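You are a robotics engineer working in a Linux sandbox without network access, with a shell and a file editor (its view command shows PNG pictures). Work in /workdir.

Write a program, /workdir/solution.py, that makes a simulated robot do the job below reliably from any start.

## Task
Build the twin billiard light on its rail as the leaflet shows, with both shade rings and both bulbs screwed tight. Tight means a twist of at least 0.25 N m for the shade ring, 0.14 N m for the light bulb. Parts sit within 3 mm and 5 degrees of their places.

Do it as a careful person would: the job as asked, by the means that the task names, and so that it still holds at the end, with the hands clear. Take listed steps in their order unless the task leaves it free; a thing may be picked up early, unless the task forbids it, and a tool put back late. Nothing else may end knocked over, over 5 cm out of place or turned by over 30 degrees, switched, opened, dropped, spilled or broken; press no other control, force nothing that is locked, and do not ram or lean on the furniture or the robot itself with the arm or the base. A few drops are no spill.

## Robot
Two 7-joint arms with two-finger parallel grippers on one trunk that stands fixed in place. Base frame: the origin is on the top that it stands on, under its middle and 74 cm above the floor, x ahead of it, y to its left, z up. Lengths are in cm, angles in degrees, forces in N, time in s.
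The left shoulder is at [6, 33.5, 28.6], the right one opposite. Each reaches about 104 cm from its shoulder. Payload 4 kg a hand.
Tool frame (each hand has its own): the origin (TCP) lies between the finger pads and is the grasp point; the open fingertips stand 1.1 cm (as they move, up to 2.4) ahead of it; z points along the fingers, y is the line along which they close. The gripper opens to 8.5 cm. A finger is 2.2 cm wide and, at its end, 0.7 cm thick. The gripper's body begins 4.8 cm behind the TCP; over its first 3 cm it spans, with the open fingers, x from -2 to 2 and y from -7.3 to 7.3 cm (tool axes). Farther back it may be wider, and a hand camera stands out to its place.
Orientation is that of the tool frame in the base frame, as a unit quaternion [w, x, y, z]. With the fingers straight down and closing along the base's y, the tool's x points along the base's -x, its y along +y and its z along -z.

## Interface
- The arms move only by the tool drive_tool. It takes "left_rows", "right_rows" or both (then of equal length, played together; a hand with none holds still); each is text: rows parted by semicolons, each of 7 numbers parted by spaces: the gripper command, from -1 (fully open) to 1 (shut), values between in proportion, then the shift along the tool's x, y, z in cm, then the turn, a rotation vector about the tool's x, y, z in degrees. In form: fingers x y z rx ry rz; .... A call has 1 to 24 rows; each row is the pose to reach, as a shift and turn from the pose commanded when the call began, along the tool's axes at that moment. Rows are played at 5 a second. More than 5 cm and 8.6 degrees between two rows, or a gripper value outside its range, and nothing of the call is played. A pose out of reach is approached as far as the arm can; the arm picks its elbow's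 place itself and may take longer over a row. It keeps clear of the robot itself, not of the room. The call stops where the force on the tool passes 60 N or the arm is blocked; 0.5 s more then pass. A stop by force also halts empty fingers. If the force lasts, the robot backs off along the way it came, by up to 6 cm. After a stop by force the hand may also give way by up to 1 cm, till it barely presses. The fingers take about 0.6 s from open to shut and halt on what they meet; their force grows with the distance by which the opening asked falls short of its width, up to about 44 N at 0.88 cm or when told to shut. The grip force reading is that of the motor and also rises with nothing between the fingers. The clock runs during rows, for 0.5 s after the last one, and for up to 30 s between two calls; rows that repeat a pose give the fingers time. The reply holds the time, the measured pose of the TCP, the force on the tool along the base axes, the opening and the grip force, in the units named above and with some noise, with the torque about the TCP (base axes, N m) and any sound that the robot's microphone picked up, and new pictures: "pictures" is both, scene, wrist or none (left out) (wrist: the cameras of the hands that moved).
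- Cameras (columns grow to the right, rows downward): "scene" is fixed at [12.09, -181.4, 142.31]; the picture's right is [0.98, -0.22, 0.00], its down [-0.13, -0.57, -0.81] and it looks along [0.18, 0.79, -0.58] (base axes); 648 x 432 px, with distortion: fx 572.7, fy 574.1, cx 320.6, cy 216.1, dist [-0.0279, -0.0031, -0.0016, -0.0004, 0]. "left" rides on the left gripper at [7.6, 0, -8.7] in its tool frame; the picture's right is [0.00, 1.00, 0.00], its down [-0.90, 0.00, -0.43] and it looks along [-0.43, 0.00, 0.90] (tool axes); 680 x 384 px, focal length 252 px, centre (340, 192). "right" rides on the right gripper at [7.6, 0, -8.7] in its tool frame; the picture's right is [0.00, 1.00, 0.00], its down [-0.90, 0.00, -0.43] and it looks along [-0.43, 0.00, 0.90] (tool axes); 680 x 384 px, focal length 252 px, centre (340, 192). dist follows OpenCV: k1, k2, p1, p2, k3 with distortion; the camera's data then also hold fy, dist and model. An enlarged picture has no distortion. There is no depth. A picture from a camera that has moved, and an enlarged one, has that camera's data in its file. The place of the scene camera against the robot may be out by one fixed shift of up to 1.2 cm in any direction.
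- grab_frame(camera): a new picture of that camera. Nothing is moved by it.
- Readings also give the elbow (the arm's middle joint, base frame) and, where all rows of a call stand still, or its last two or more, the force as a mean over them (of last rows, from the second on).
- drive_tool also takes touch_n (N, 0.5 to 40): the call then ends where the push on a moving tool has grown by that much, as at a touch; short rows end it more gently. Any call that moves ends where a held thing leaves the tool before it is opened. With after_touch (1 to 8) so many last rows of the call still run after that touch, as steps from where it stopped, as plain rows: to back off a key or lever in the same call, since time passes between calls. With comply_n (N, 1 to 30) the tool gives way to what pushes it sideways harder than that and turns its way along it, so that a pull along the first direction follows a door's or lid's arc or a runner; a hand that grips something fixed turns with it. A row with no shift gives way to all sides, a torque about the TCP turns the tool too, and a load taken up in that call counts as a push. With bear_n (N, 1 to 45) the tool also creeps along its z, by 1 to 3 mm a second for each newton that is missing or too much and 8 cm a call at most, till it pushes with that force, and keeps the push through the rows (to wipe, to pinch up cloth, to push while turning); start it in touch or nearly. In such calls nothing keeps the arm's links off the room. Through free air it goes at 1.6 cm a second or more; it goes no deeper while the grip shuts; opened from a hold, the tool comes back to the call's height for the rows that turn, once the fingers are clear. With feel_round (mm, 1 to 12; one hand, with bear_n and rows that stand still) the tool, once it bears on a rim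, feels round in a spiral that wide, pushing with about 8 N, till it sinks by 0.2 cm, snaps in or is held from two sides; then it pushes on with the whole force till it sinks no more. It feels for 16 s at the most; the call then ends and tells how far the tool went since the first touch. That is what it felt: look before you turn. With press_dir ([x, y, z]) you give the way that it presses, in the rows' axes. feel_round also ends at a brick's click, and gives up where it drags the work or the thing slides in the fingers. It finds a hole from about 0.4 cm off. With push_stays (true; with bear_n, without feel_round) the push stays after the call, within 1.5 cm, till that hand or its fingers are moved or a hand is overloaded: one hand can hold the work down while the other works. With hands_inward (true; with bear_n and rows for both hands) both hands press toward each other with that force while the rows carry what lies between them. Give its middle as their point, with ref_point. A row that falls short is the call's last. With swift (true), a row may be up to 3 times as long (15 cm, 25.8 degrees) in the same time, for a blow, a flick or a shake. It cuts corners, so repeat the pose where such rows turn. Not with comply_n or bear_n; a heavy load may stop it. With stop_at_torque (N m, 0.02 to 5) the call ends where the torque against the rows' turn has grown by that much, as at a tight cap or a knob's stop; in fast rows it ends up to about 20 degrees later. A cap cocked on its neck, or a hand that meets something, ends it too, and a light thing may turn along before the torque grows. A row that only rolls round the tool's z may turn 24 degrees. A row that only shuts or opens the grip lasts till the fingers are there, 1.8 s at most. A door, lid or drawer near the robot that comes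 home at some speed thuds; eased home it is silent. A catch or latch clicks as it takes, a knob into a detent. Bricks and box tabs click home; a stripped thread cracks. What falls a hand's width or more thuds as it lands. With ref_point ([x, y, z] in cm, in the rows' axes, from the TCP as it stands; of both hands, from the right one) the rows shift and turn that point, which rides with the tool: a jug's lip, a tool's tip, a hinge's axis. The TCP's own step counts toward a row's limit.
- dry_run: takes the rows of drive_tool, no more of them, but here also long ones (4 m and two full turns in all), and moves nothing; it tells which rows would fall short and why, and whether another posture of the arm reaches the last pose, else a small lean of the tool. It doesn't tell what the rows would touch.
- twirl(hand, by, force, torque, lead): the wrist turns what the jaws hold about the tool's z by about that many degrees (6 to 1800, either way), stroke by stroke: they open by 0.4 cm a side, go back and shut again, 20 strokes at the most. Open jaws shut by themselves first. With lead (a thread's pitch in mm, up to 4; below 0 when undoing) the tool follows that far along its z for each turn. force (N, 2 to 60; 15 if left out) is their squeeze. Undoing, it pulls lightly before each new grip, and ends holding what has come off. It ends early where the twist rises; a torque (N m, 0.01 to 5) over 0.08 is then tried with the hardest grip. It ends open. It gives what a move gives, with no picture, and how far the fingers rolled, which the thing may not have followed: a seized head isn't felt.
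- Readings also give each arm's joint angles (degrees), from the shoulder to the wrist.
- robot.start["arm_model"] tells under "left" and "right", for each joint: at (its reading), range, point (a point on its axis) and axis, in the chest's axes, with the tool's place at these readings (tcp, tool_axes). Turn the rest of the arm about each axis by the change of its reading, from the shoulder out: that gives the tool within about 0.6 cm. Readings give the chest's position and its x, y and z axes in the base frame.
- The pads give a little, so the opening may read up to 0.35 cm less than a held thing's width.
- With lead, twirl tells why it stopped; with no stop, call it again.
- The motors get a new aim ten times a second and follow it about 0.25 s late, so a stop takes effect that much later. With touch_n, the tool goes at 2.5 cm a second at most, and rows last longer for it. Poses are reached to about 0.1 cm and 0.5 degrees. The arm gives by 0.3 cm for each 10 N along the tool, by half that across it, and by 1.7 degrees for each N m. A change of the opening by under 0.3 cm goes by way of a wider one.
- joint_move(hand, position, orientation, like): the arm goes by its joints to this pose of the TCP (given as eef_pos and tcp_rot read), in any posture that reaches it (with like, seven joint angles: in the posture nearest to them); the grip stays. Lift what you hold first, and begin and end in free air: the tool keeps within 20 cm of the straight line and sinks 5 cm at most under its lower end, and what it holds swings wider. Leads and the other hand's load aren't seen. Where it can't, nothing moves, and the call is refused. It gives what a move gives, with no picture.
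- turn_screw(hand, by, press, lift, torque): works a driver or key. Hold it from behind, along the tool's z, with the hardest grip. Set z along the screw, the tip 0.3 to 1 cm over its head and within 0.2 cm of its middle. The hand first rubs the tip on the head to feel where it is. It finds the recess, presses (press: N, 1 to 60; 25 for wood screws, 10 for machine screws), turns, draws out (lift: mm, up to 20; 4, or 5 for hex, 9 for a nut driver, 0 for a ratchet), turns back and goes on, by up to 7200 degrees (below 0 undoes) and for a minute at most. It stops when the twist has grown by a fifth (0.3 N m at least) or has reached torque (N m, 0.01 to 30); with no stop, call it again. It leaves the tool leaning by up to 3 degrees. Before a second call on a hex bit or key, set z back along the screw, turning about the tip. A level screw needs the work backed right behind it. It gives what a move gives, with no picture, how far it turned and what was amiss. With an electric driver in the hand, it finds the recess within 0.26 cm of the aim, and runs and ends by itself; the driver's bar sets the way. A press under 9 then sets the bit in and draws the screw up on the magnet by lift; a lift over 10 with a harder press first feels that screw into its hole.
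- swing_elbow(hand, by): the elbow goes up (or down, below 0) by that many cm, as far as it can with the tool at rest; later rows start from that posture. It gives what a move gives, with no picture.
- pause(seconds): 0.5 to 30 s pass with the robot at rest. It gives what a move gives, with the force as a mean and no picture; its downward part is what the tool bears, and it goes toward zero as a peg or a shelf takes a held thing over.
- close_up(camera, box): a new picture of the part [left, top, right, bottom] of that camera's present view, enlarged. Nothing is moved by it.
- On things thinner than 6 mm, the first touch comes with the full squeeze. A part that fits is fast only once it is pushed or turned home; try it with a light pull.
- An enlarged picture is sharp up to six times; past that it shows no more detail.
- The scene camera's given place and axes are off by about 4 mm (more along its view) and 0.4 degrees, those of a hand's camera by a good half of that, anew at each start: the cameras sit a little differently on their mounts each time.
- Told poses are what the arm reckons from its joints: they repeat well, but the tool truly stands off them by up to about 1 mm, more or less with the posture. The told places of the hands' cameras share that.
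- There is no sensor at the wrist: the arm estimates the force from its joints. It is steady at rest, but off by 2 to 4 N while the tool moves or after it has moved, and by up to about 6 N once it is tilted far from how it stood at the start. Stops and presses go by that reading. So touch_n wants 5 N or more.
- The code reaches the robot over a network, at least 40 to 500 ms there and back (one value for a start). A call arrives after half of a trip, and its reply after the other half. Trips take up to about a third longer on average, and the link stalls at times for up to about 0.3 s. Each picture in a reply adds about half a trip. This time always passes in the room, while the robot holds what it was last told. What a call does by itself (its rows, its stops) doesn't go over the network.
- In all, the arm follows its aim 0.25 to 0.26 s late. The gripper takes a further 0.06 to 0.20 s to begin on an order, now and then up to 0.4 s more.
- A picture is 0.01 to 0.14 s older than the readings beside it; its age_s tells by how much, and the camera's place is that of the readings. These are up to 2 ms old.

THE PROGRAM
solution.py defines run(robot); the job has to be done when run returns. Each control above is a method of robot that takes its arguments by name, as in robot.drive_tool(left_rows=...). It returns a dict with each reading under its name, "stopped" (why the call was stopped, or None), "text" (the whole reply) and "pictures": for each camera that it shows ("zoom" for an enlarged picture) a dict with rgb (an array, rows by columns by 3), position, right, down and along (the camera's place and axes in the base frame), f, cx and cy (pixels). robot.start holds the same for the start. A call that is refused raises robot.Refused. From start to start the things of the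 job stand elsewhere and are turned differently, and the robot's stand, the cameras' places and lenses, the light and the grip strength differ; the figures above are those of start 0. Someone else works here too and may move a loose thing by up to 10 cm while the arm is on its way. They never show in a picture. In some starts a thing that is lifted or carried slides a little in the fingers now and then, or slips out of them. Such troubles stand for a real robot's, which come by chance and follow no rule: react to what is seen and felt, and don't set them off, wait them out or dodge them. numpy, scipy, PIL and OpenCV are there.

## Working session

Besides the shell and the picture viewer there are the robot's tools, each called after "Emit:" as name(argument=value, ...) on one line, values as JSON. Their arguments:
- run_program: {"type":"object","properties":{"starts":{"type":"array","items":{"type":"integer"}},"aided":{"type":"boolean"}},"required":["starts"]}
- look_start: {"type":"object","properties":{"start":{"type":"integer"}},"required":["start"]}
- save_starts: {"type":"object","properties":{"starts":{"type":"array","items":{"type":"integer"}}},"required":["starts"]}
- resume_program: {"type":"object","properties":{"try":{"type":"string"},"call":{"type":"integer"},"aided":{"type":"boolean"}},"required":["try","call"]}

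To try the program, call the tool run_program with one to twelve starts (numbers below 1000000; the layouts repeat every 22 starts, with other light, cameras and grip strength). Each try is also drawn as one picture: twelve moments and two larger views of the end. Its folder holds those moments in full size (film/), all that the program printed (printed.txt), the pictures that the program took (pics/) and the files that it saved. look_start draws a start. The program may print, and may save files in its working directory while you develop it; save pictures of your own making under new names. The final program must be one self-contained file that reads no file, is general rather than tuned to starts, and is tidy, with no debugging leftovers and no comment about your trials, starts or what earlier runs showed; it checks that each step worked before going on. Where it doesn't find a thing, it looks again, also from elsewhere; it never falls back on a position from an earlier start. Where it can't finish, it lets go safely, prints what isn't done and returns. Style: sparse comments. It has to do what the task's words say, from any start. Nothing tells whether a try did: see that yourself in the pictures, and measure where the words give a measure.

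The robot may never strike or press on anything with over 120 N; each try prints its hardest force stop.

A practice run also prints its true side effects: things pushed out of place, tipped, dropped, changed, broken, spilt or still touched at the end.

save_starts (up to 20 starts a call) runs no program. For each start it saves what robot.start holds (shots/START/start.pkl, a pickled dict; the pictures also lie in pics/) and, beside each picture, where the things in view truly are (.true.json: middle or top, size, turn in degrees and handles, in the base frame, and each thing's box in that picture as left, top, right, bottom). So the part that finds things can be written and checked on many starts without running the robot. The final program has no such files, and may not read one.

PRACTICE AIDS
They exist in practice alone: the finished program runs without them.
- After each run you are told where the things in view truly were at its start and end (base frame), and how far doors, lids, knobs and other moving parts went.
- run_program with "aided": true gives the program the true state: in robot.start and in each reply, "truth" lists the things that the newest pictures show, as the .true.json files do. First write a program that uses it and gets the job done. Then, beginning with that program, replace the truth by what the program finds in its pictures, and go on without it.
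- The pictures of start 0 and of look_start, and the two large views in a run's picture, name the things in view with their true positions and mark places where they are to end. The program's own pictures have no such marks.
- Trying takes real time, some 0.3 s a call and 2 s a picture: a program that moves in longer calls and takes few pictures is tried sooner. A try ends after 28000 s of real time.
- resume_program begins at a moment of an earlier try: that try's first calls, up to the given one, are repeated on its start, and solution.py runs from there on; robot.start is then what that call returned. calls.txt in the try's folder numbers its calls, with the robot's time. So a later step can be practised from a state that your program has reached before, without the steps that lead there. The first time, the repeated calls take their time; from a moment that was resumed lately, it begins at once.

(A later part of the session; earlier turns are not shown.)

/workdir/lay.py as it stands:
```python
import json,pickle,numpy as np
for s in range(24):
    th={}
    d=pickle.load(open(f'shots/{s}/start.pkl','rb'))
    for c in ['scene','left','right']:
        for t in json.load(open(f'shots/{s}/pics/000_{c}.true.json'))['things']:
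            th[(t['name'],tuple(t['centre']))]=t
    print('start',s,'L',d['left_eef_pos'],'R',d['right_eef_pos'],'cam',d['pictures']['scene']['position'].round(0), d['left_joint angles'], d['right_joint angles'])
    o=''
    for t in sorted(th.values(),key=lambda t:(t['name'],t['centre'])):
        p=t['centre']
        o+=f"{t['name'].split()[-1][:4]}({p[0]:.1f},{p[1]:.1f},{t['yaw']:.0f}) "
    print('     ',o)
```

View /workdir/pics/scenes1.png

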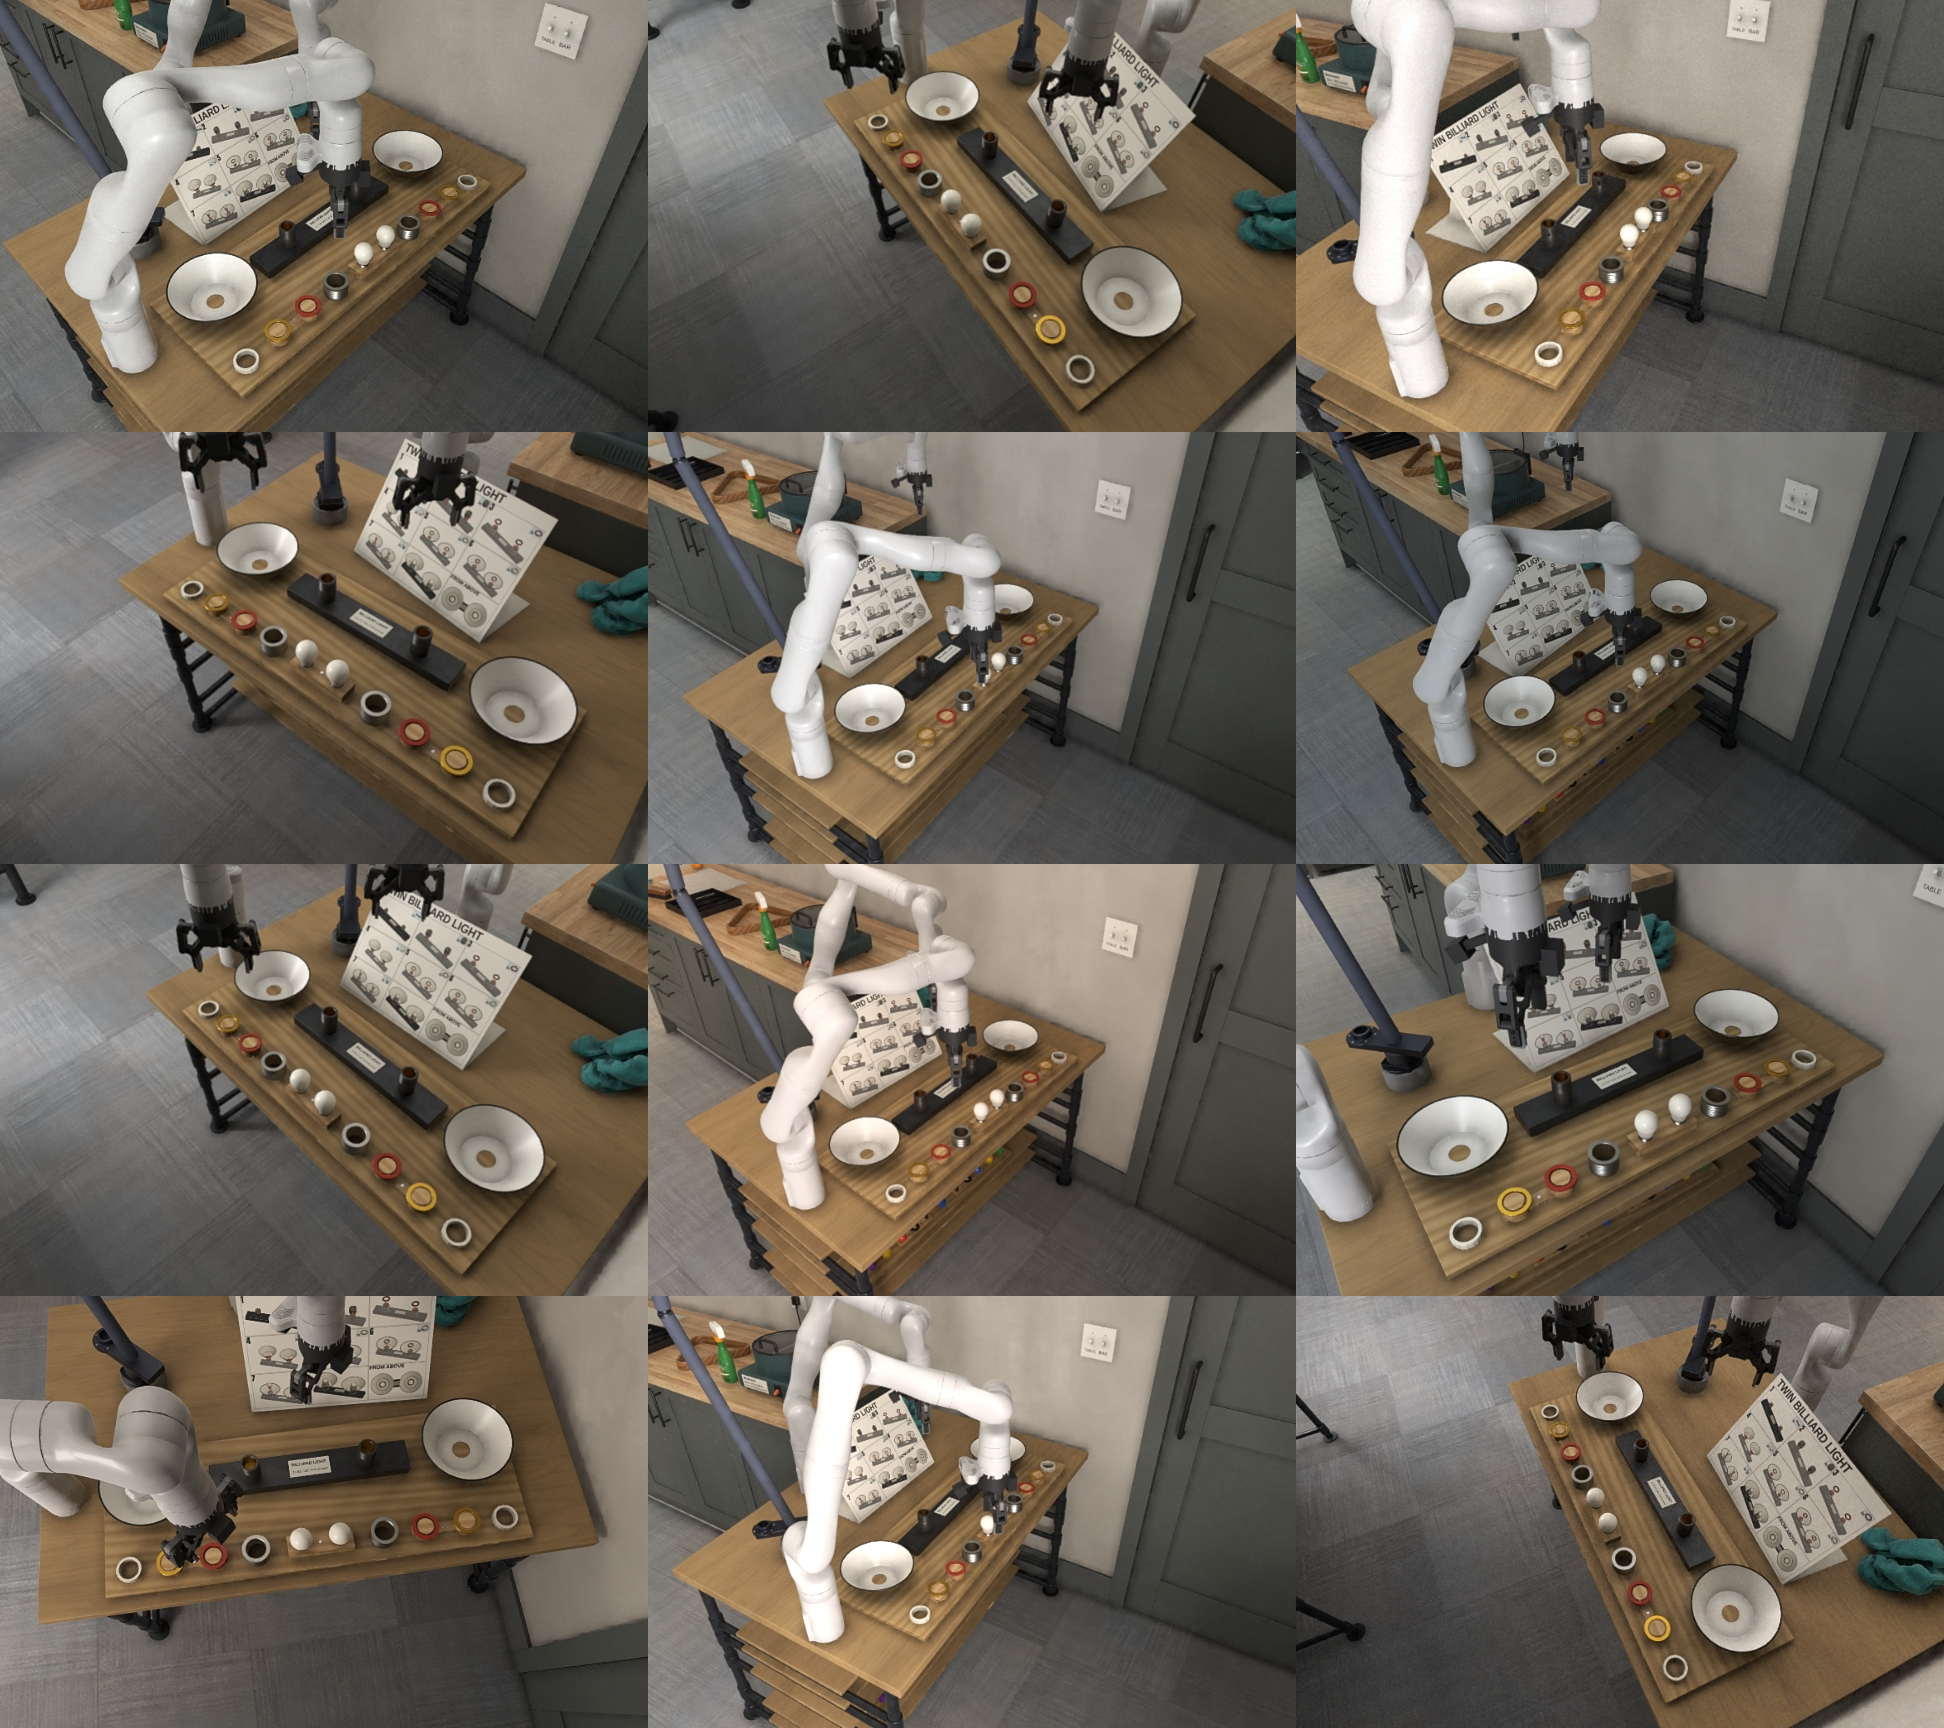

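```bash
cd /workdir && sed -i "s/t\['yaw'\]/t.get('yaw',-999)/" lay.py && python3 lay.py; cat shots/2/pics/000_scene.true.json | head -c 1500
```

```text
start 0 L [44.0, 13.18, 30.64] R [49.93, -33.54, 30.72] cam [  12. -181.  142.] [4.9, 20.0, -31.9, 85.4, 10.6, 77.7, 142.5] [35.1, 23.2, 53.6, 85.7, -18.8, 80.4, -160.6]
      leaf(27.5,29.6,44) wash(36.4,-30.1,135) wash(81.0,14.5,135) shad(21.6,-20.2,135) shad(71.1,29.3,135) boar(50.6,0.4,45) bulb(55.9,-10.6,135) bulb(61.5,-4.9,135) rail(46.7,4.2,45) coll(49.1,-17.3,135) coll(68.2,1.8,135) gask(42.8,-23.7,135) gask(74.6,8.1,135) ring(30.1,-36.4,135) ring(87.3,20.9,135) 
start 1 L [43.96, 13.54, 30.83] R [47.69, -26.13, 31.6] cam [ 77. -42. 144.] [-0.1, 20.9, -38.9, 85.5, 13.2, 78.3, 140.3] [-33.4, 30.5, -70.0, 84.6, 28.6, 84.7, 143.4]
      leaf(36.9,33.2,41) wash(36.4,-30.1,135) wash(81.0,14.5,135) shad(21.6,-20.2,135) shad(71.1,29.3,135) boar(50.6,0.4,45) bulb(55.9,-10.6,135) bulb(61.5,-5.0,135) rail(46.7,4.2,45) coll(49.1,-17.3,135) coll(68.2,1.8,135) gask(42.8,-23.7,135) gask(74.6,8.1,135) ring(30.1,-36.4,135) ring(87.3,20.9,135) 
start 2 L [33.47, 54.57, 36.51] R [45.48, -29.69, 34.5] cam [  31. -121.  137.] [-26.1, 4.7, 13.6, 91.0, -1.1, 84.4, -140.3] [-43.9, 28.9, -78.3, 84.8, 28.2, 88.9, 146.8]
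      poli(2.5,83.1,135) wash(36.4,-30.1,135) wash(81.0,14.5,135) shad(21.6,-20.2,135) shad(71.1,29.3,135) bulb(55.9,-10.6,135) bulb(61.5,-5.0,135) lid(2.9,83.5,-999) pad(2.8,83.4,-999) coll(49.1,-17.3,135) coll(68.2,1.8,135) gask(42.8,-23.7,135) gask(74.6,8.1,135) ring(30.1,-36.4,135) ring(87.3,20.9,135) t-sh(43.8,67.7,-999) 
start 3 L [33.52, 54.53, 37.54] R [42.09, -18.45, 32.03] cam [105.   8.  99.] [-25.0, 4.6, 14.7, 89.2, -1.2, 86.4, -140.2] [-9.6, 15.2, -40.7, 90.3, 10.1, 78.2, 147.7]
      leaf(34.3,32.9,43) wash(36.4,-30.1,135) wash(81.0,14.5,135) shad(21.6,-20.2,135) shad(71.1,29.3,135) boar(50.6,0.4,45) bulb(55.9,-10.6,135) bulb(61.5,-5.0,135) rail(46.7,4.2,45) coll(49.1,-17.3,135) coll(68.2,1.8,135) gask(42.8,-23.7,135) gask(74.6,8.1,135) ring(30.1,-36.4,135) ring(87.3,20.9,135) t-sh(43.8,67.7,-999) 
start 4 L [42.83, 16.76, 34.34] R [49.9, -33.55, 24.43] cam [119.  -4.  91.] [0.3, 15.0, -30.9, 84.6, 7.7, 82.5, 148.6] [-44.3, 51.0, -89.2, 90.9, 51.1, 88.8, 134.1]
      leaf(29.0,28.3,41) wash(36.4,-30.1,135) wash(81.0,14.5,135) shad(21.6,-20.2,135) shad(71.1,29.3,135) boar(50.6,0.4,45) bulb(55.9,-10.6,135) bulb(61.5,-4.9,135) rail(46.7,4.2,45) coll(49.1,-17.3,135) coll(68.2,1.8,135) gask(42.8,-23.7,135) gask(74.6,8.1,135) ring(30.1,-36.4,135) ring(87.3,20.9,135) 
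start 5 L [33.64, 54.5, 36.09] R [49.98, -33.49, 24.49] cam [ 78. -12. 112.] [-25.2, 4.9, 14.3, 91.6, -1.2, 83.7, -140.4] [41.6, 31.8, 67.1, 94.0, -30.5, 74.6, -149.4]
      wash(36.4,-30.1,135) wash(81.0,14.5,135) shad(21.6,-20.2,135) shad(71.1,29.3,135) boar(50.6,0.4,45) bulb(55.9,-10.6,135) bulb(61.5,-5.0,135) rail(46.7,4.2,45) swit(-2.8,66.5,-999) coll(49.1,-17.3,135) coll(68.2,1.8,135) gask(42.8,-23.7,135) gask(74.6,8.1,135) ring(30.1,-36.4,135) ring(87.3,20.9,135) t-sh(43.8,67.7,-999) 
start 6 L [43.68, 14.43, 33.13] R [46.77, -27.68, 28.18] cam [111.   4.  97.] [-1.6, 19.3, -39.2, 83.3, 12.2, 81.8, 142.1] [-38.6, 33.8, -75.2, 91.4, 33.0, 80.6, 140.2]
      leaf(24.9,24.8,46) wash(36.4,-30.1,135) wash(81.0,14.5,135) shad(21.6,-20.2,135) shad(71.1,29.3,135) boar(50.6,0.4,45) bulb(55.9,-10.6,135) bulb(61.5,-5.0,135) rail(46.7,4.2,45) coll(49.1,-17.3,135) coll(68.2,1.8,135) gask(42.8,-23.7,135) gask(74.6,8.1,135) ring(30.1,-36.4,135) ring(87.3,20.9,135) 
start 7 L [43.86, 13.95, 31.99] R [46.35, -28.38, 27.5] cam [ 39. -85. 121.] [0.7, 19.7, -36.6, 84.3, 11.7, 79.9, 142.2] [-41.7, 41.5, -86.8, 93.2, 41.6, 85.4, 131.9]
      leaf(22.8,22.9,45) wash(36.4,-30.1,135) wash(81.0,14.5,135) shad(21.6,-20.2,135) shad(71.1,29.3,135) boar(50.6,0.4,45) bulb(55.9,-10.6,135) bulb(61.5,-5.0,135) rail(46.7,4.2,45) coll(49.1,-17.3,135) coll(68.2,1.8,135) gask(42.8,-23.7,135) gask(74.6,8.1,135) ring(30.1,-36.4,135) ring(87.3,20.9,135) 
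start 8 L [44.07, 13.07, 28.38] R [45.25, -30.1, 32.48] cam [112.  -2.  96.] [0.0, 22.5, -39.7, 88.4, 14.8, 74.3, 138.6] [-45.9, 32.9, -83.5, 88.4, 32.7, 87.8, 142.2]
      leaf(25.0,22.5,34) wash(36.4,-30.1,135) wash(81.0,14.5,135) shad(21.6,-20.2,135) shad(71.1,29.3,135) boar(50.6,0.4,45) bulb(55.9,-10.6,135) bulb(61.5,-5.0,135) rail(46.7,4.2,45) coll(49.1,-17.3,135) coll(68.2,1.8,135) gask(42.8,-23.7,135) gask(74.6,8.1,135) ring(30.1,-36.4,135) ring(87.3,20.9,135) 
start 9 L [36.61, 8.55, 34.5] R [45.98, -29.01, 34.45] cam [ 86.   2. 110.] [23.2, 12.1, -19.3, 86.6, 4.0, 81.9, 137.4] [-42.6, 32.2, -82.2, 83.9, 31.9, 90.9, 142.4]
      leaf(30.7,28.6,56) wash(36.4,-30.1,135) wash(81.0,14.5,135) shad(21.6,-20.2,135) shad(71.1,29.3,135) boar(50.6,0.4,45) bulb(55.9,-10.6,135) bulb(61.5,-5.0,135) rail(46.7,4.2,45) coll(49.1,-17.3,135) coll(68.2,1.8,135) gask(42.8,-23.7,135) gask(74.6,8.1,135) ring(30.1,-36.4,135) ring(87.3,20.9,135) 
start 10 L [43.57, 62.16, 35.57] R [42.29, -17.94, 35.05] cam [ 54. -96.  41.] [-24.2, 22.9, 22.4, 69.8, -8.5, 88.8, -134.7] [-8.6, 15.0, -40.8, 84.9, 9.7, 83.7, 147.7]
      wash(36.4,-30.1,135) wash(81.0,14.5,135) shad(21.6,-20.2,135) shad(71.1,29.3,135) boar(50.6,0.4,45) bulb(55.9,-10.6,135) bulb(61.5,-5.0,135) rail(46.7,4.2,45) coll(49.1,-17.3,135) coll(68.2,1.8,135) gask(42.8,-23.7,135) gask(74.6,8.1,135) ring(30.1,-36.4,135) ring(87.3,20.9,135) t-sh(43.8,67.7,-999) 
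start 11 L [36.51, 9.05, 33.3] R [49.87, -33.57, 24.41] cam [ 26. -51.  98.] [19.8, 12.2, -22.8, 88.9, 4.8, 79.9, 137.0] [-44.1, 45.7, -82.0, 90.9, 45.5, 83.6, 139.0]
      leaf(32.1,29.2,32) wash(36.4,-30.1,135) wash(81.0,14.5,135) shad(21.6,-20.2,135) shad(71.1,29.3,135) boar(50.6,0.4,45) bulb(55.9,-10.6,135) bulb(61.5,-4.9,135) rail(46.7,4.2,45) coll(49.1,-17.3,135) coll(68.2,1.8,135) gask(42.8,-23.7,135) gask(74.6,8.1,135) ring(30.1,-36.4,135) ring(87.3,20.9,135) 
start 12 L [44.94, 9.69, 28.82] R [49.13, -23.23, 30.92] cam [  46. -103.  104.] [10.7, 23.9, -30.2, 83.3, 12.1, 76.1, 138.3] [-25.0, 30.5, -62.5, 82.0, 26.9, 83.5, 142.8]
      leaf(23.2,21.1,48) wash(36.4,-30.1,135) wash(81.0,14.5,135) shad(21.6,-20.2,135) shad(71.1,29.3,135) boar(50.6,0.4,45) bulb(55.9,-10.6,135) bulb(61.5,-5.0,135) rail(46.7,4.2,45) coll(49.1,-17.3,135) coll(68.2,1.8,135) gask(42.8,-23.7,135) gask(74.6,8.1,135) ring(30.1,-36.4,135) ring(87.3,20.9,135) 
start 13 L [44.22, 12.71, 27.3] R [46.34, -28.44, 29.68] cam [117.   5.  90.] [2.8, 22.8, -36.1, 89.2, 13.9, 72.6, 139.0] [-41.8, 37.7, -84.3, 90.3, 37.5, 86.2, 136.0]
      leaf(24.8,21.8,31) wash(36.4,-30.1,135) wash(81.0,14.5,135) shad(21.6,-20.2,135) shad(71.1,29.3,135) boar(50.6,0.4,45) bulb(55.9,-10.6,135) bulb(61.5,-5.0,135) rail(46.7,4.2,45) coll(49.1,-17.3,135) coll(68.2,1.8,135) gask(42.8,-23.7,135) gask(74.6,8.1,135) ring(30.1,-36.4,135) ring(87.3,20.9,135) 
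start 14 L [43.43, 62.18, 35.02] R [41.3, -20.05, 33.73] cam [  19. -112.   89.] [-24.5, 22.8, 21.9, 70.9, -8.3, 87.8, -134.8] [-24.8, 17.0, -59.4, 89.5, 14.7, 81.8, 144.4]
      wash(36.4,-30.1,135) wash(81.0,14.5,135) shad(21.6,-20.2,135) shad(71.1,29.3,135) boar(50.6,0.4,45) bulb(55.9,-10.6,135) bulb(61.5,-4.9,135) rail(46.7,4.2,45) coll(49.1,-17.3,135) coll(68.2,1.8,135) gask(42.8,-23.7,135) gask(74.6,8.1,135) ring(30.1,-36.4,135) ring(87.3,20.9,135) t-sh(43.8,67.7,-999) 
start 15 L [43.71, 14.17, 29.04] R [39.88, -22.92, 36.65] cam [122. -14.  87.] [-1.4, 21.1, -39.4, 88.9, 13.7, 75.0, 140.4] [-40.2, 17.5, -75.3, 88.3, 16.9, 87.2, 144.8]
      leaf(28.3,24.5,35) wash(36.4,-30.1,135) wash(81.0,14.5,135) shad(21.6,-20.2,135) shad(71.1,29.3,135) boar(50.6,0.4,45) bulb(55.9,-10.6,135) bulb(61.5,-4.9,135) rail(46.7,4.2,45) coll(49.1,-17.3,135) coll(68.2,1.8,135) gask(42.8,-23.7,135) gask(74.6,8.1,135) ring(30.1,-36.4,135) ring(87.3,20.9,135) 
start 16 L [43.25, 62.25, 29.64] R [49.89, -33.52, 29.66] cam [  31. -141.  120.] [-23.4, 23.8, 23.0, 79.6, -9.3, 78.5, -133.5] [-26.4, 22.9, -37.8, 84.9, 14.1, 77.0, 167.7]
      wash(36.4,-30.1,135) wash(81.0,14.5,135) shad(21.6,-20.2,135) shad(71.1,29.3,135) boar(50.6,0.4,45) bulb(55.9,-10.6,135) bulb(61.5,-4.9,135) coll(49.1,-17.3,135) coll(68.2,1.8,135) gask(42.8,-23.7,135) gask(74.6,8.1,135) ring(30.1,-36.4,135) ring(87.3,20.9,135) t-sh(43.8,67.7,-999) 
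start 17 L [33.47, 54.53, 37.6] R [49.56, -22.32, 27.83] cam [  46. -133.  123.] [-17.1, 4.6, 23.5, 89.3, -1.8, 86.5, -139.4] [-18.1, 28.3, -49.9, 85.3, 21.9, 76.5, 146.5]
      wash(36.4,-30.1,135) wash(81.0,14.5,135) shad(21.6,-20.2,135) shad(71.1,29.3,135) boar(50.6,0.4,45) bulb(55.9,-10.6,135) bulb(61.5,-5.0,135) rail(46.7,4.2,45) lid(2.9,83.5,-999) coll(49.1,-17.3,135) coll(68.2,1.8,135) gask(42.8,-23.7,135) gask(74.6,8.1,135) ring(30.1,-36.4,135) ring(87.3,20.9,135) t-sh(43.8,67.7,-999) 
start 18 L [36.59, 8.83, 37.17] R [48.42, -24.62, 32.86] cam [120.  -4.  92.] [26.6, 11.1, -14.6, 82.6, 2.8, 86.7, 138.9] [-23.0, 24.6, -52.5, 81.1, 19.4, 83.7, 150.9]
      leaf(24.8,19.5,46) wash(36.4,-30.1,135) wash(81.0,14.5,135) shad(21.6,-20.2,135) shad(71.1,29.3,135) boar(50.6,0.4,45) bulb(55.9,-10.6,135) bulb(61.5,-5.0,135) rail(46.7,4.2,45) coll(49.1,-17.3,135) coll(68.2,1.8,135) gask(42.8,-23.7,135) gask(74.6,8.1,135) ring(30.1,-36.4,135) ring(87.3,20.9,135) 
start 19 L [43.78, 14.03, 30.63] R [47.04, -27.28, 35.1] cam [  39. -141.  120.] [-1.2, 20.5, -39.3, 86.5, 13.2, 77.7, 140.8] [-37.4, 31.2, -77.5, 80.8, 30.4, 91.3, 142.8]
      leaf(24.5,23.6,42) wash(36.4,-30.1,135) wash(81.0,14.5,135) shad(21.6,-20.2,135) shad(71.1,29.3,135) boar(50.6,0.4,45) bulb(55.9,-10.6,135) bulb(61.5,-5.0,135) rail(46.7,4.2,45) coll(49.1,-17.3,135) coll(68.2,1.8,135) gask(42.8,-23.7,135) gask(74.6,8.1,135) ring(30.1,-36.4,135) ring(87.3,20.9,135) 
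start 20 L [44.85, 10.05, 27.82] R [40.22, -22.27, 36.78] cam [ 64. -79.  80.] [7.7, 24.7, -34.3, 85.0, 14.1, 74.7, 136.8] [-38.1, 18.8, -75.5, 87.2, 18.2, 88.0, 142.7]
      leaf(33.5,29.1,51) wash(36.4,-30.1,135) wash(81.0,14.5,135) shad(21.6,-20.2,135) shad(71.1,29.3,135) boar(50.6,0.4,45) bulb(55.9,-10.6,135) bulb(61.5,-4.9,135) rail(46.7,4.2,45) coll(49.1,-17.3,135) coll(68.2,1.8,135) gask(42.8,-23.7,135) gask(74.6,8.1,135) ring(30.1,-36.4,135) ring(87.3,20.9,135) 
start 21 L [44.61, 11.14, 27.67] R [49.08, -23.37, 31.98] cam [ 78. -33. 110.] [6.2, 23.7, -34.2, 86.7, 13.6, 73.8, 138.0] [-25.1, 30.1, -62.8, 80.5, 26.5, 85.2, 143.4]
      leaf(35.2,30.0,42) wash(36.4,-30.1,135) wash(81.0,14.5,135) shad(21.6,-20.2,135) shad(71.1,29.3,135) boar(50.6,0.4,45) bulb(55.9,-10.6,135) bulb(61.5,-5.0,135) rail(46.7,4.2,45) coll(49.1,-17.3,135) coll(68.2,1.8,135) gask(42.8,-23.7,135) gask(74.6,8.1,135) ring(30.1,-36.4,135) ring(87.3,20.9,135) 
start 22 L [42.64, 17.15, 28.15] R [49.9, -33.55, 28.12] cam [  16. -139.  115.] [-10.8, 19.8, -46.2, 94.0, 14.8, 72.6, 141.7] [27.2, 21.7, 40.5, 89.0, -14.4, 74.7, -165.0]
      leaf(27.5,29.8,43) wash(36.4,-30.1,135) wash(81.0,14.5,135) shad(21.6,-20.2,135) shad(71.1,29.3,135) boar(50.6,0.4,45) bulb(55.9,-10.6,135) bulb(61.5,-4.9,135) rail(46.7,4.2,45) coll(49.1,-17.3,135) coll(68.2,1.8,135) gask(42.8,-23.7,135) gask(74.6,8.1,135) ring(30.1,-36.4,135) ring(87.3,20.9,135) 
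start 23 L [35.26, 13.19, 37.61] R [42.3, -18.13, 37.79] cam [107.  16.  99.] [10.1, 6.8, -27.2, 87.4, 3.1, 86.6, 142.6] [-8.9, 14.4, -41.2, 80.6, 9.4, 88.4, 148.3]
      leaf(36.9,33.2,41) wash(36.4,-30.1,135) wash(81.0,14.5,135) shad(21.6,-20.2,135) shad(71.1,29.3,135) boar(50.6,0.4,45) bulb(55.9,-10.6,135) bulb(61.5,-5.0,135) rail(46.7,4.2,45) coll(49.1,-17.3,135) coll(68.2,1.8,135) gask(42.8,-23.7,135) gask(74.6,8.1,135) ring(30.1,-36.4,135) ring(87.3,20.9,135) 
{"time_s": 0.0, "things": [{"name": "ribbed lamp collar", "centre": [49.1, -17.3, 3.6], "size": [5.8, 5.8, 3.8], "yaw": 135.0, "tilt": 0, "foot_top_z": [1.7, 5.5], "box": [310, 263, 330, 286]}, {"name": "shade gasket", "centre": [42.8, -23.7, 4.4], "size": [5.8, 5.8, 0.5], "yaw": 135.0, "tilt": 0, "foot_top_z": [4.1, 4.6], "box": [292, 284, 312, 301]}, {"name": "lamp shade", "centre": [21.6, -20.2, 4.7], "size": [20.2, 20.2, 6.0], "yaw": 135.0, "tilt": 0, "foot_top_z": [1.7, 7.7], "box": [189, 259, 261, 318]}, {"name": "brass washer", "centre": [36.4, -30.1, 4.3], "size": [5.8, 5.8, 0.3], "yaw": 135.0, "tilt": 0, "foot_top_z": [4.1, 4.4], "box": [273, 306, 293, 324]}, {"name": "ribbed lamp collar", "centre": [68.2, 1.8, 3.6], "size": [5.8, 5.8, 3.8], "yaw": 135.0, "tilt": 0, "foot_top_z": [1.7, 5.5], "box": [359, 209, 377, 229]}, {"name": "shade gasket", "centre": [74.6, 8.1, 4.4], "size": [5.8, 5.8, 0.5], "yaw": 135.0, "tilt": 0, "foot_top_z": [4.1, 4.6], "box": [374, 195, 391, 208]}, {"name": "lamp shade", "centre": [71.1, 29.3, 4.7], "size": [20.2, 20.2, 6.0], "yaw": 135.0, "tilt": 0, "foot_top_z": [1.7, 7.7], "box": [329, 136, 387, 177]}, {"name": "brass washer", "centre": [81.0, 14.5, 4.3], "size": [5.8, 5.8, 0.3], "yaw": 135.0, "tilt": 0, "foot_top_z": [4.1, 4.4], "box": [387, 180, 404, 192]}, {"name":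 "shade ring", "centre": [30.1, -36.4, 2.4], "size": [5.4, 5.4, 1.4], "yaw": 135.0, "tilt": 0, "foot_top_z": [1.7, 3.1], "box": [253, 332, 274, 352]}, {"name": "light bulb
```

```bash
cd /workdir && cat > solution.py <<'E'
from PIL import Image
def run(robot):
    tr=robot.start['truth']
    print(tr)
    things = tr['things'] if isinstance(tr,dict) and 'things' in tr else tr
    r=robot.grab_frame(camera='scene')
    print(r['text'])
    print(r['truth'])
    things=r['truth']
    if isinstance(things,dict): things=things.get('things',things.get('scene'))
    for i,t in enumerate(things):
        b=t['box']
        m=6
        if 'board' in t['name']: continue
        z=robot.close_up(camera='scene',box=[max(0,b[0]-m),max(0,b[1]-m),min(648,b[2]+m),min(432,b[3]+m)])
        p=z['pictures']['zoom']
        print(t['name'],p['rgb'].shape,p['f'],p['cx'],p['cy'])
        Image.fromarray(p['rgb']).save(f"z{i}_{t['name'].split()[-1]}.png")
        if 'leaflet' in t['name']:
            w=(b[2]-b[0])//2;h=(b[3]-b[1])//2
            for a in range(2):
                for c in range(2):
                    z=robot.close_up(camera='scene',box=[b[0]+a*w-8,max(0,b[1]+c*h-8),b[0]+a*w+w+8,b[1]+c*h+h+8])
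                    Image.fromarray(z['pictures']['zoom']['rgb']).save(f"leaf{a}{c}.png")
E
```

```text
(no output)
```

Emit:
run_program(starts=[3,10], aided=true)

```text
start 3: the program crashed; ended at 0 s after 1 calls; force stops 0; side effects: none; picture: runs/003_start3/film.png
truly, at the start (base frame, cm): ribbed lamp collar middle [49.1, -17.3, 3.6], turned 135.0 degrees; shade gasket middle [42.8, -23.7, 4.4], turned 135.0 degrees; lamp shade middle [21.6, -20.2, 4.7], turned 135.0 degrees; brass washer middle [36.4, -30.1, 4.3], turned 135.0 degrees; ribbed lamp collar middle [68.2, 1.8, 3.6], turned 135.0 degrees; shade gasket middle [74.6, 8.1, 4.4], turned 135.0 degrees; lamp shade middle [71.1, 29.3, 4.7], turned 135.0 degrees; brass washer middle [81.0, 14.5, 4.3], turned 135.0 degrees; shade ring middle [30.1, -36.4, 2.4], turned 135.0 degrees; light bulb middle [55.9, -10.6, 6.0], turned 135.0 degrees; shade ring middle [87.3, 20.9, 2.4], turned 135.0 degrees; light bulb middle [61.5, -5.0, 6.0], turned 135.0 degrees; light rail middle [46.7, 4.2, 6.2], turned 45.0 degrees; billiard light leaflet middle [34.3, 32.9, 13.3], turned 43.0 degrees; lamp work board middle [50.6, 0.4, 2.3], turned 45.0 degrees; teal t-shirt middle [43.8, 67.7, 3.5], its own corners (two of the hem, then the upper outer ends) [[46.4, 73.7, 0.1], [46.1, 66.8, 0.1], [35.6, 61.0, 0.1], [39.4, 68.8, 0.1]], the middle of its top edge [41.2, 68.1, 7.7], 17% lying open
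truly, at the end (base frame, cm): ribbed lamp collar middle [49.1, -17.3, 3.6], turned 135.0 degrees; shade gasket middle [42.8, -23.7, 4.4], turned 135.0 degrees; lamp shade middle [21.6, -20.2, 4.7], turned 135.0 degrees; brass washer middle [36.4, -30.1, 4.3], turned 135.0 degrees; ribbed lamp collar middle [68.2, 1.8, 3.6], turned 135.0 degrees; shade gasket middle [74.6, 8.1, 4.4], turned 135.0 degrees; lamp shade middle [71.1, 29.3, 4.7], turned 135.0 degrees; brass washer middle [81.0, 14.5, 4.3], turned 135.0 degrees; shade ring middle [30.1, -36.4, 2.4], turned 135.0 degrees; light bulb middle [55.9, -10.6, 6.0], turned 135.0 degrees; shade ring middle [87.3, 20.9, 2.4], turned 135.0 degrees; light bulb middle [61.5, -5.0, 6.0], turned 135.0 degrees; light rail middle [46.7, 4.2, 6.2], turned 45.0 degrees; billiard light leaflet middle [34.3, 32.9, 13.3], turned 43.0 degrees; lamp work board middle [50.6, 0.4, 2.3], turned 45.0 degrees; teal t-shirt middle [43.8, 67.7, 3.5], its own corners (two of the hem, then the upper outer ends) [[46.4, 73.7, 0.1], [46.1, 66.8, 0.1], [35.6, 61.0, 0.1], [39.4, 68.8, 0.1]], the middle of its top edge [41.2, 68.1, 7.7], 17% lying open
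': [1.7, 5.5]}, {'name': 'shade gasket', 'centre': [42.8, -23.7, 4.4], 'size': [5.8, 5.8, 0.5], 'yaw': 135.0, 'tilt': 0, 'foot_top_z': [4.1, 4.6]}, {'name': 'lamp shade', 'centre': [21.6, -20.2, 4.7], 'size': [20.2, 20.2, 6.0], 'yaw': 135.0, 'tilt': 0, 'foot_top_z': [1.7, 7.7]}, {'name': 'brass washer', 'centre': [36.4, -30.1, 4.3], 'size': [5.8, 5.8, 0.3], 'yaw': 135.0, 'tilt': 0, 'foot_top_z': [4.1, 4.4]}, {'name': 'ribbed lamp collar', 'centre': [68.2, 1.8, 3.6], 'size': [5.8, 5.8, 3.8], 'yaw': 135.0, 'tilt': 0, 'foot_top_z': [1.7, 5.5]}, {'name': 'shade gasket', 'centre': [74.6, 8.1, 4.4], 'size': [5.8, 5.8, 0.5], 'yaw': 135.0, 'tilt': 0, 'foot_top_z': [4.1, 4.6]}, {'name': 'lamp shade', 'centre': [71.1, 29.3, 4.7], 'size': [20.2, 20.2, 6.0], 'yaw': 135.0, 'tilt': 0, 'foot_top_z': [1.7, 7.7]}, {'name': 'brass washer', 'centre': [81.0, 14.5, 4.3], 'size': [5.8, 5.8, 0.3], 'yaw': 135.0, 'tilt': 0, 'foot_top_z': [4.1, 4.4]}, {'name': 'shade ring', 'centre': [30.1, -36.4, 2.4], 'size': [5.4, 5.4, 1.4], 'yaw': 135.0, 'tilt': 0, 'foot_top_z': [1.7, 3.1]}, {'name': 'light bulb', 'centre': [55.9, -10.6, 6.0], 'size': [4.5, 4.5, 7.8], 'yaw': 135.0, 'tilt': 0, 'foot_top_z': [2.1, 9.9]}, {'name': 'shade ring', 'centre': [87.3, 20.9, 2.4], 'size': [5.4, 5.4, 1.4], 'yaw': 135.0, 'tilt': 0, 'foot_top_z': [1.7, 3.1]}, {'name': 'light bulb', 'centre': [61.5, -5.0, 6.0], 'size': [4.5, 4.5, 7.8], 'yaw': 135.0, 'tilt': 0, 'foot_top_z': [2.1, 9.9]}, {'name': 'light rail', 'centre': [46.7, 4.2, 6.2], 'size': [44.0, 7.2, 9.0], 'yaw': 45.0, 'tilt': 0, 'foot_top_z': [1.7, 10.7]}, {'name': 'billiard light leaflet', 'centre': [34.3, 32.9, 13.3], 'size': [42.0, 19.3, 26.5], 'yaw': 43.0, 'tilt': 0, 'foot_top_z': [0.0, 26.5]}, {'name': 'lamp work board', 'centre': [50.6, 0.4, 2.3], 'size': [92.0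, 33.0, 4.5], 'yaw': 45.0, 'tilt': 0, 'foot_top_z': [0.0, 4.5]}, {'name': 'teal t-shirt', 'centre': [43.8, 67.7, 3.5], 'corners': [[36.4, 57.8, 0.5], [49.8, 57.5, 0.3], [46.3, 77.4, 6.0], [37.2, 74.7, 3.1]], 'top_z': 10.3, 'own_corners': [[46.4, 73.7, 0.1], [46.1, 66.8, 0.1], [35.6, 61.0, 0.1], [39.4, 68.8, 0.1]], 'lies_open': 0.17, 'neck': [41.2, 68.1, 7.7]}]
Traceback (most recent call last):
  File "solution.py", line 12, in run
    b=t['box']
      ~^^^^^^^
KeyError: 'box'

start 10: the program crashed; ended at 0 s after 1 calls; force stops 0; side effects: none; picture: runs/003_start10/film.png
truly, at the start (base frame, cm): ribbed lamp collar middle [49.1, -17.3, 3.6], turned 135.0 degrees; shade gasket middle [42.8, -23.7, 4.4], turned 135.0 degrees; lamp shade middle [21.6, -20.2, 4.7], turned 135.0 degrees; brass washer middle [36.4, -30.1, 4.3], turned 135.0 degrees; ribbed lamp collar middle [68.2, 1.8, 3.6], turned 135.0 degrees; shade gasket middle [74.6, 8.1, 4.4], turned 135.0 degrees; lamp shade middle [71.1, 29.3, 4.7], turned 135.0 degrees; brass washer middle [81.0, 14.5, 4.3], turned 135.0 degrees; shade ring middle [30.1, -36.4, 2.4], turned 135.0 degrees; light bulb middle [55.9, -10.6, 6.0], turned 135.0 degrees; shade ring middle [87.3, 20.9, 2.4], turned 135.0 degrees; light bulb middle [61.5, -5.0, 6.0], turned 135.0 degrees; teal t-shirt middle [43.8, 67.7, 3.5], its own corners (two of the hem, then the upper outer ends) [[46.4, 73.7, 0.1], [46.1, 66.8, 0.1], [35.6, 61.0, 0.1], [39.4, 68.8, 0.1]], the middle of its top edge [41.2, 68.1, 7.7], 17% lying open; light rail middle [46.7, 4.2, 6.2], turned 45.0 degrees; lamp work board middle [50.6, 0.4, 2.3], turned 45.0 degrees
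truly, at the end (base frame, cm): ribbed lamp collar middle [49.1, -17.3, 3.6], turned 135.0 degrees; shade gasket middle [42.8, -23.7, 4.4], turned 135.0 degrees; lamp shade middle [21.6, -20.2, 4.7], turned 135.0 degrees; brass washer middle [36.4, -30.1, 4.3], turned 135.0 degrees; ribbed lamp collar middle [68.2, 1.8, 3.6], turned 135.0 degrees; shade gasket middle [74.6, 8.1, 4.4], turned 135.0 degrees; lamp shade middle [71.1, 29.3, 4.7], turned 135.0 degrees; brass washer middle [81.0, 14.5, 4.3], turned 135.0 degrees; shade ring middle [30.1, -36.4, 2.4], turned 135.0 degrees; light bulb middle [55.9, -10.6, 6.0], turned 135.0 degrees; shade ring middle [87.3, 20.9, 2.4], turned 135.0 degrees; light bulb middle [61.5, -5.0, 6.0], turned 135.0 degrees; teal t-shirt middle [43.8, 67.7, 3.5], its own corners (two of the hem, then the upper outer ends) [[46.4, 73.7, 0.1], [46.1, 66.8, 0.1], [35.6, 61.0, 0.1], [39.4, 68.8, 0.1]], the middle of its top edge [41.2, 68.1, 7.7], 17% lying open; light rail middle [46.7, 4.2, 6.2], turned 45.0 degrees; lamp work board middle [50.6, 0.4, 2.3], turned 45.0 degrees
': [0.0, 4.5]}]
taken
[{'name': 'ribbed lamp collar', 'centre': [49.1, -17.3, 3.6], 'size': [5.8, 5.8, 3.8], 'yaw': 135.0, 'tilt': 0, 'foot_top_z': [1.7, 5.5]}, {'name': 'shade gasket', 'centre': [42.8, -23.7, 4.4], 'size': [5.8, 5.8, 0.5], 'yaw': 135.0, 'tilt': 0, 'foot_top_z': [4.1, 4.6]}, {'name': 'lamp shade', 'centre': [21.6, -20.2, 4.7], 'size': [20.2, 20.2, 6.0], 'yaw': 135.0, 'tilt': 0, 'foot_top_z': [1.7, 7.7]}, {'name': 'brass washer', 'centre': [36.4, -30.1, 4.3], 'size': [5.8, 5.8, 0.3], 'yaw': 135.0, 'tilt': 0, 'foot_top_z': [4.1, 4.4]}, {'name': 'ribbed lamp collar', 'centre': [68.2, 1.8, 3.6], 'size': [5.8, 5.8, 3.8], 'yaw': 135.0, 'tilt': 0, 'foot_top_z':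 [1.7, 5.5]}, {'name': 'shade gasket', 'centre': [74.6, 8.1, 4.4], 'size': [5.8, 5.8, 0.5], 'yaw': 135.0, 'tilt': 0, 'foot_top_z': [4.1, 4.6]}, {'name': 'lamp shade', 'centre': [71.1, 29.3, 4.7], 'size': [20.2, 20.2, 6.0], 'yaw': 135.0, 'tilt': 0, 'foot_top_z': [1.7, 7.7]}, {'name': 'brass washer', 'centre': [81.0, 14.5, 4.3], 'size': [5.8, 5.8, 0.3], 'yaw': 135.0, 'tilt': 0, 'foot_top_z': [4.1, 4.4]}, {'name': 'shade ring', 'centre': [30.1, -36.4, 2.4], 'size': [5.4, 5.4, 1.4], 'yaw': 135.0, 'tilt': 0, 'foot_top_z': [1.7, 3.1]}, {'name': 'light bulb', 'centre': [55.9, -10.6, 6.0], 'size': [4.5, 4.5, 7.8], 'yaw': 135.0, 'tilt': 0, 'foot_top_z': [2.1, 9.9]}, {'name': 'shade ring', 'centre': [87.3, 20.9, 2.4], 'size': [5.4, 5.4, 1.4], 'yaw': 135.0, 'tilt': 0, 'foot_top_z': [1.7, 3.1]}, {'name': 'light bulb', 'centre': [61.5, -5.0, 6.0], 'size': [4.5, 4.5, 7.8], 'yaw': 135.0, 'tilt': 0, 'foot_top_z': [2.1, 9.9]}, {'name': 'teal t-shirt', 'centre': [43.8, 67.7, 3.5], 'corners': [[36.4, 57.8, 0.5], [49.8, 57.5, 0.3], [46.3, 77.4, 6.0], [37.2, 74.7, 3.1]], 'top_z': 10.3, 'own_corners': [[46.4, 73.7, 0.1], [46.1, 66.8, 0.1], [35.6, 61.0, 0.1], [39.4, 68.8, 0.1]], 'lies_open': 0.17, 'neck': [41.2, 68.1, 7.7]}, {'name': 'light rail', 'centre': [46.7, 4.2, 6.2], 'size': [44.0, 7.2, 9.0], 'yaw': 45.0, 'tilt': 0, 'foot_top_z': [1.7, 10.7]}, {'name': 'lamp work board', 'centre': [50.6, 0.4, 2.3], 'size': [92.0, 33.0, 4.5], 'yaw': 45.0, 'tilt': 0, 'foot_top_z': [0.0, 4.5]}]
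Traceback (most recent call last):
  File "solution.py", line 12, in run
    b=t['box']
      ~^^^^^^^
KeyError: 'box'
```

```bash
cd /workdir && cat > solution.py <<'E'
from PIL import Image
import numpy as np
def run(robot):
    c=robot.start['pictures']['scene']
    def pj(p):
        d=np.array(p)-c['position']; z=d@c['along']
        return c['cx']+c['f']*(d@c['right'])/z, c['cy']+c['f']*(d@c['down'])/z, c['f']/z
    things=robot.start['truth']
    things.append(dict(name='sock',centre=[46.7-8.5,4.2-8.5,7],size=[8,8,8]))
    for i,t in enumerate(things):
        if 'board' in t['name'] or 'size' not in t: continue
        u,v,s=pj(t['centre']); m=max(t['size'])*s*0.7
        b=[int(x) for x in (max(0,u-m),max(0,v-m),min(648,u+m),min(432,v+m))]
        z=robot.close_up(camera='scene',box=b)
        p=z['pictures']['zoom']
        print(t['name'],b,p['rgb'].shape,p['f'],p['cx'],p['cy'])
        Image.fromarray(p['rgb']).save(f"z{i}_{t['name'].split()[-1]}.png")
        if 'leaflet' in t['name']:
            w=(b[2]-b[0])//2;h=(b[3]-b[1])//2
            for a in range(2):
                for k in range(2):
                    z=robot.close_up(camera='scene',box=[b[0]+a*w-8+(1-a)*20,max(0,b[1]+k*h-8+(1-k)*20),b[0]+a*w+w+8-a*20,b[1]+k*h+h+8-k*20])
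                    Image.fromarray(z['pictures']['zoom']['rgb']).save(f"leaf{a}{k}.png")
E
```

```text
(no output)
```

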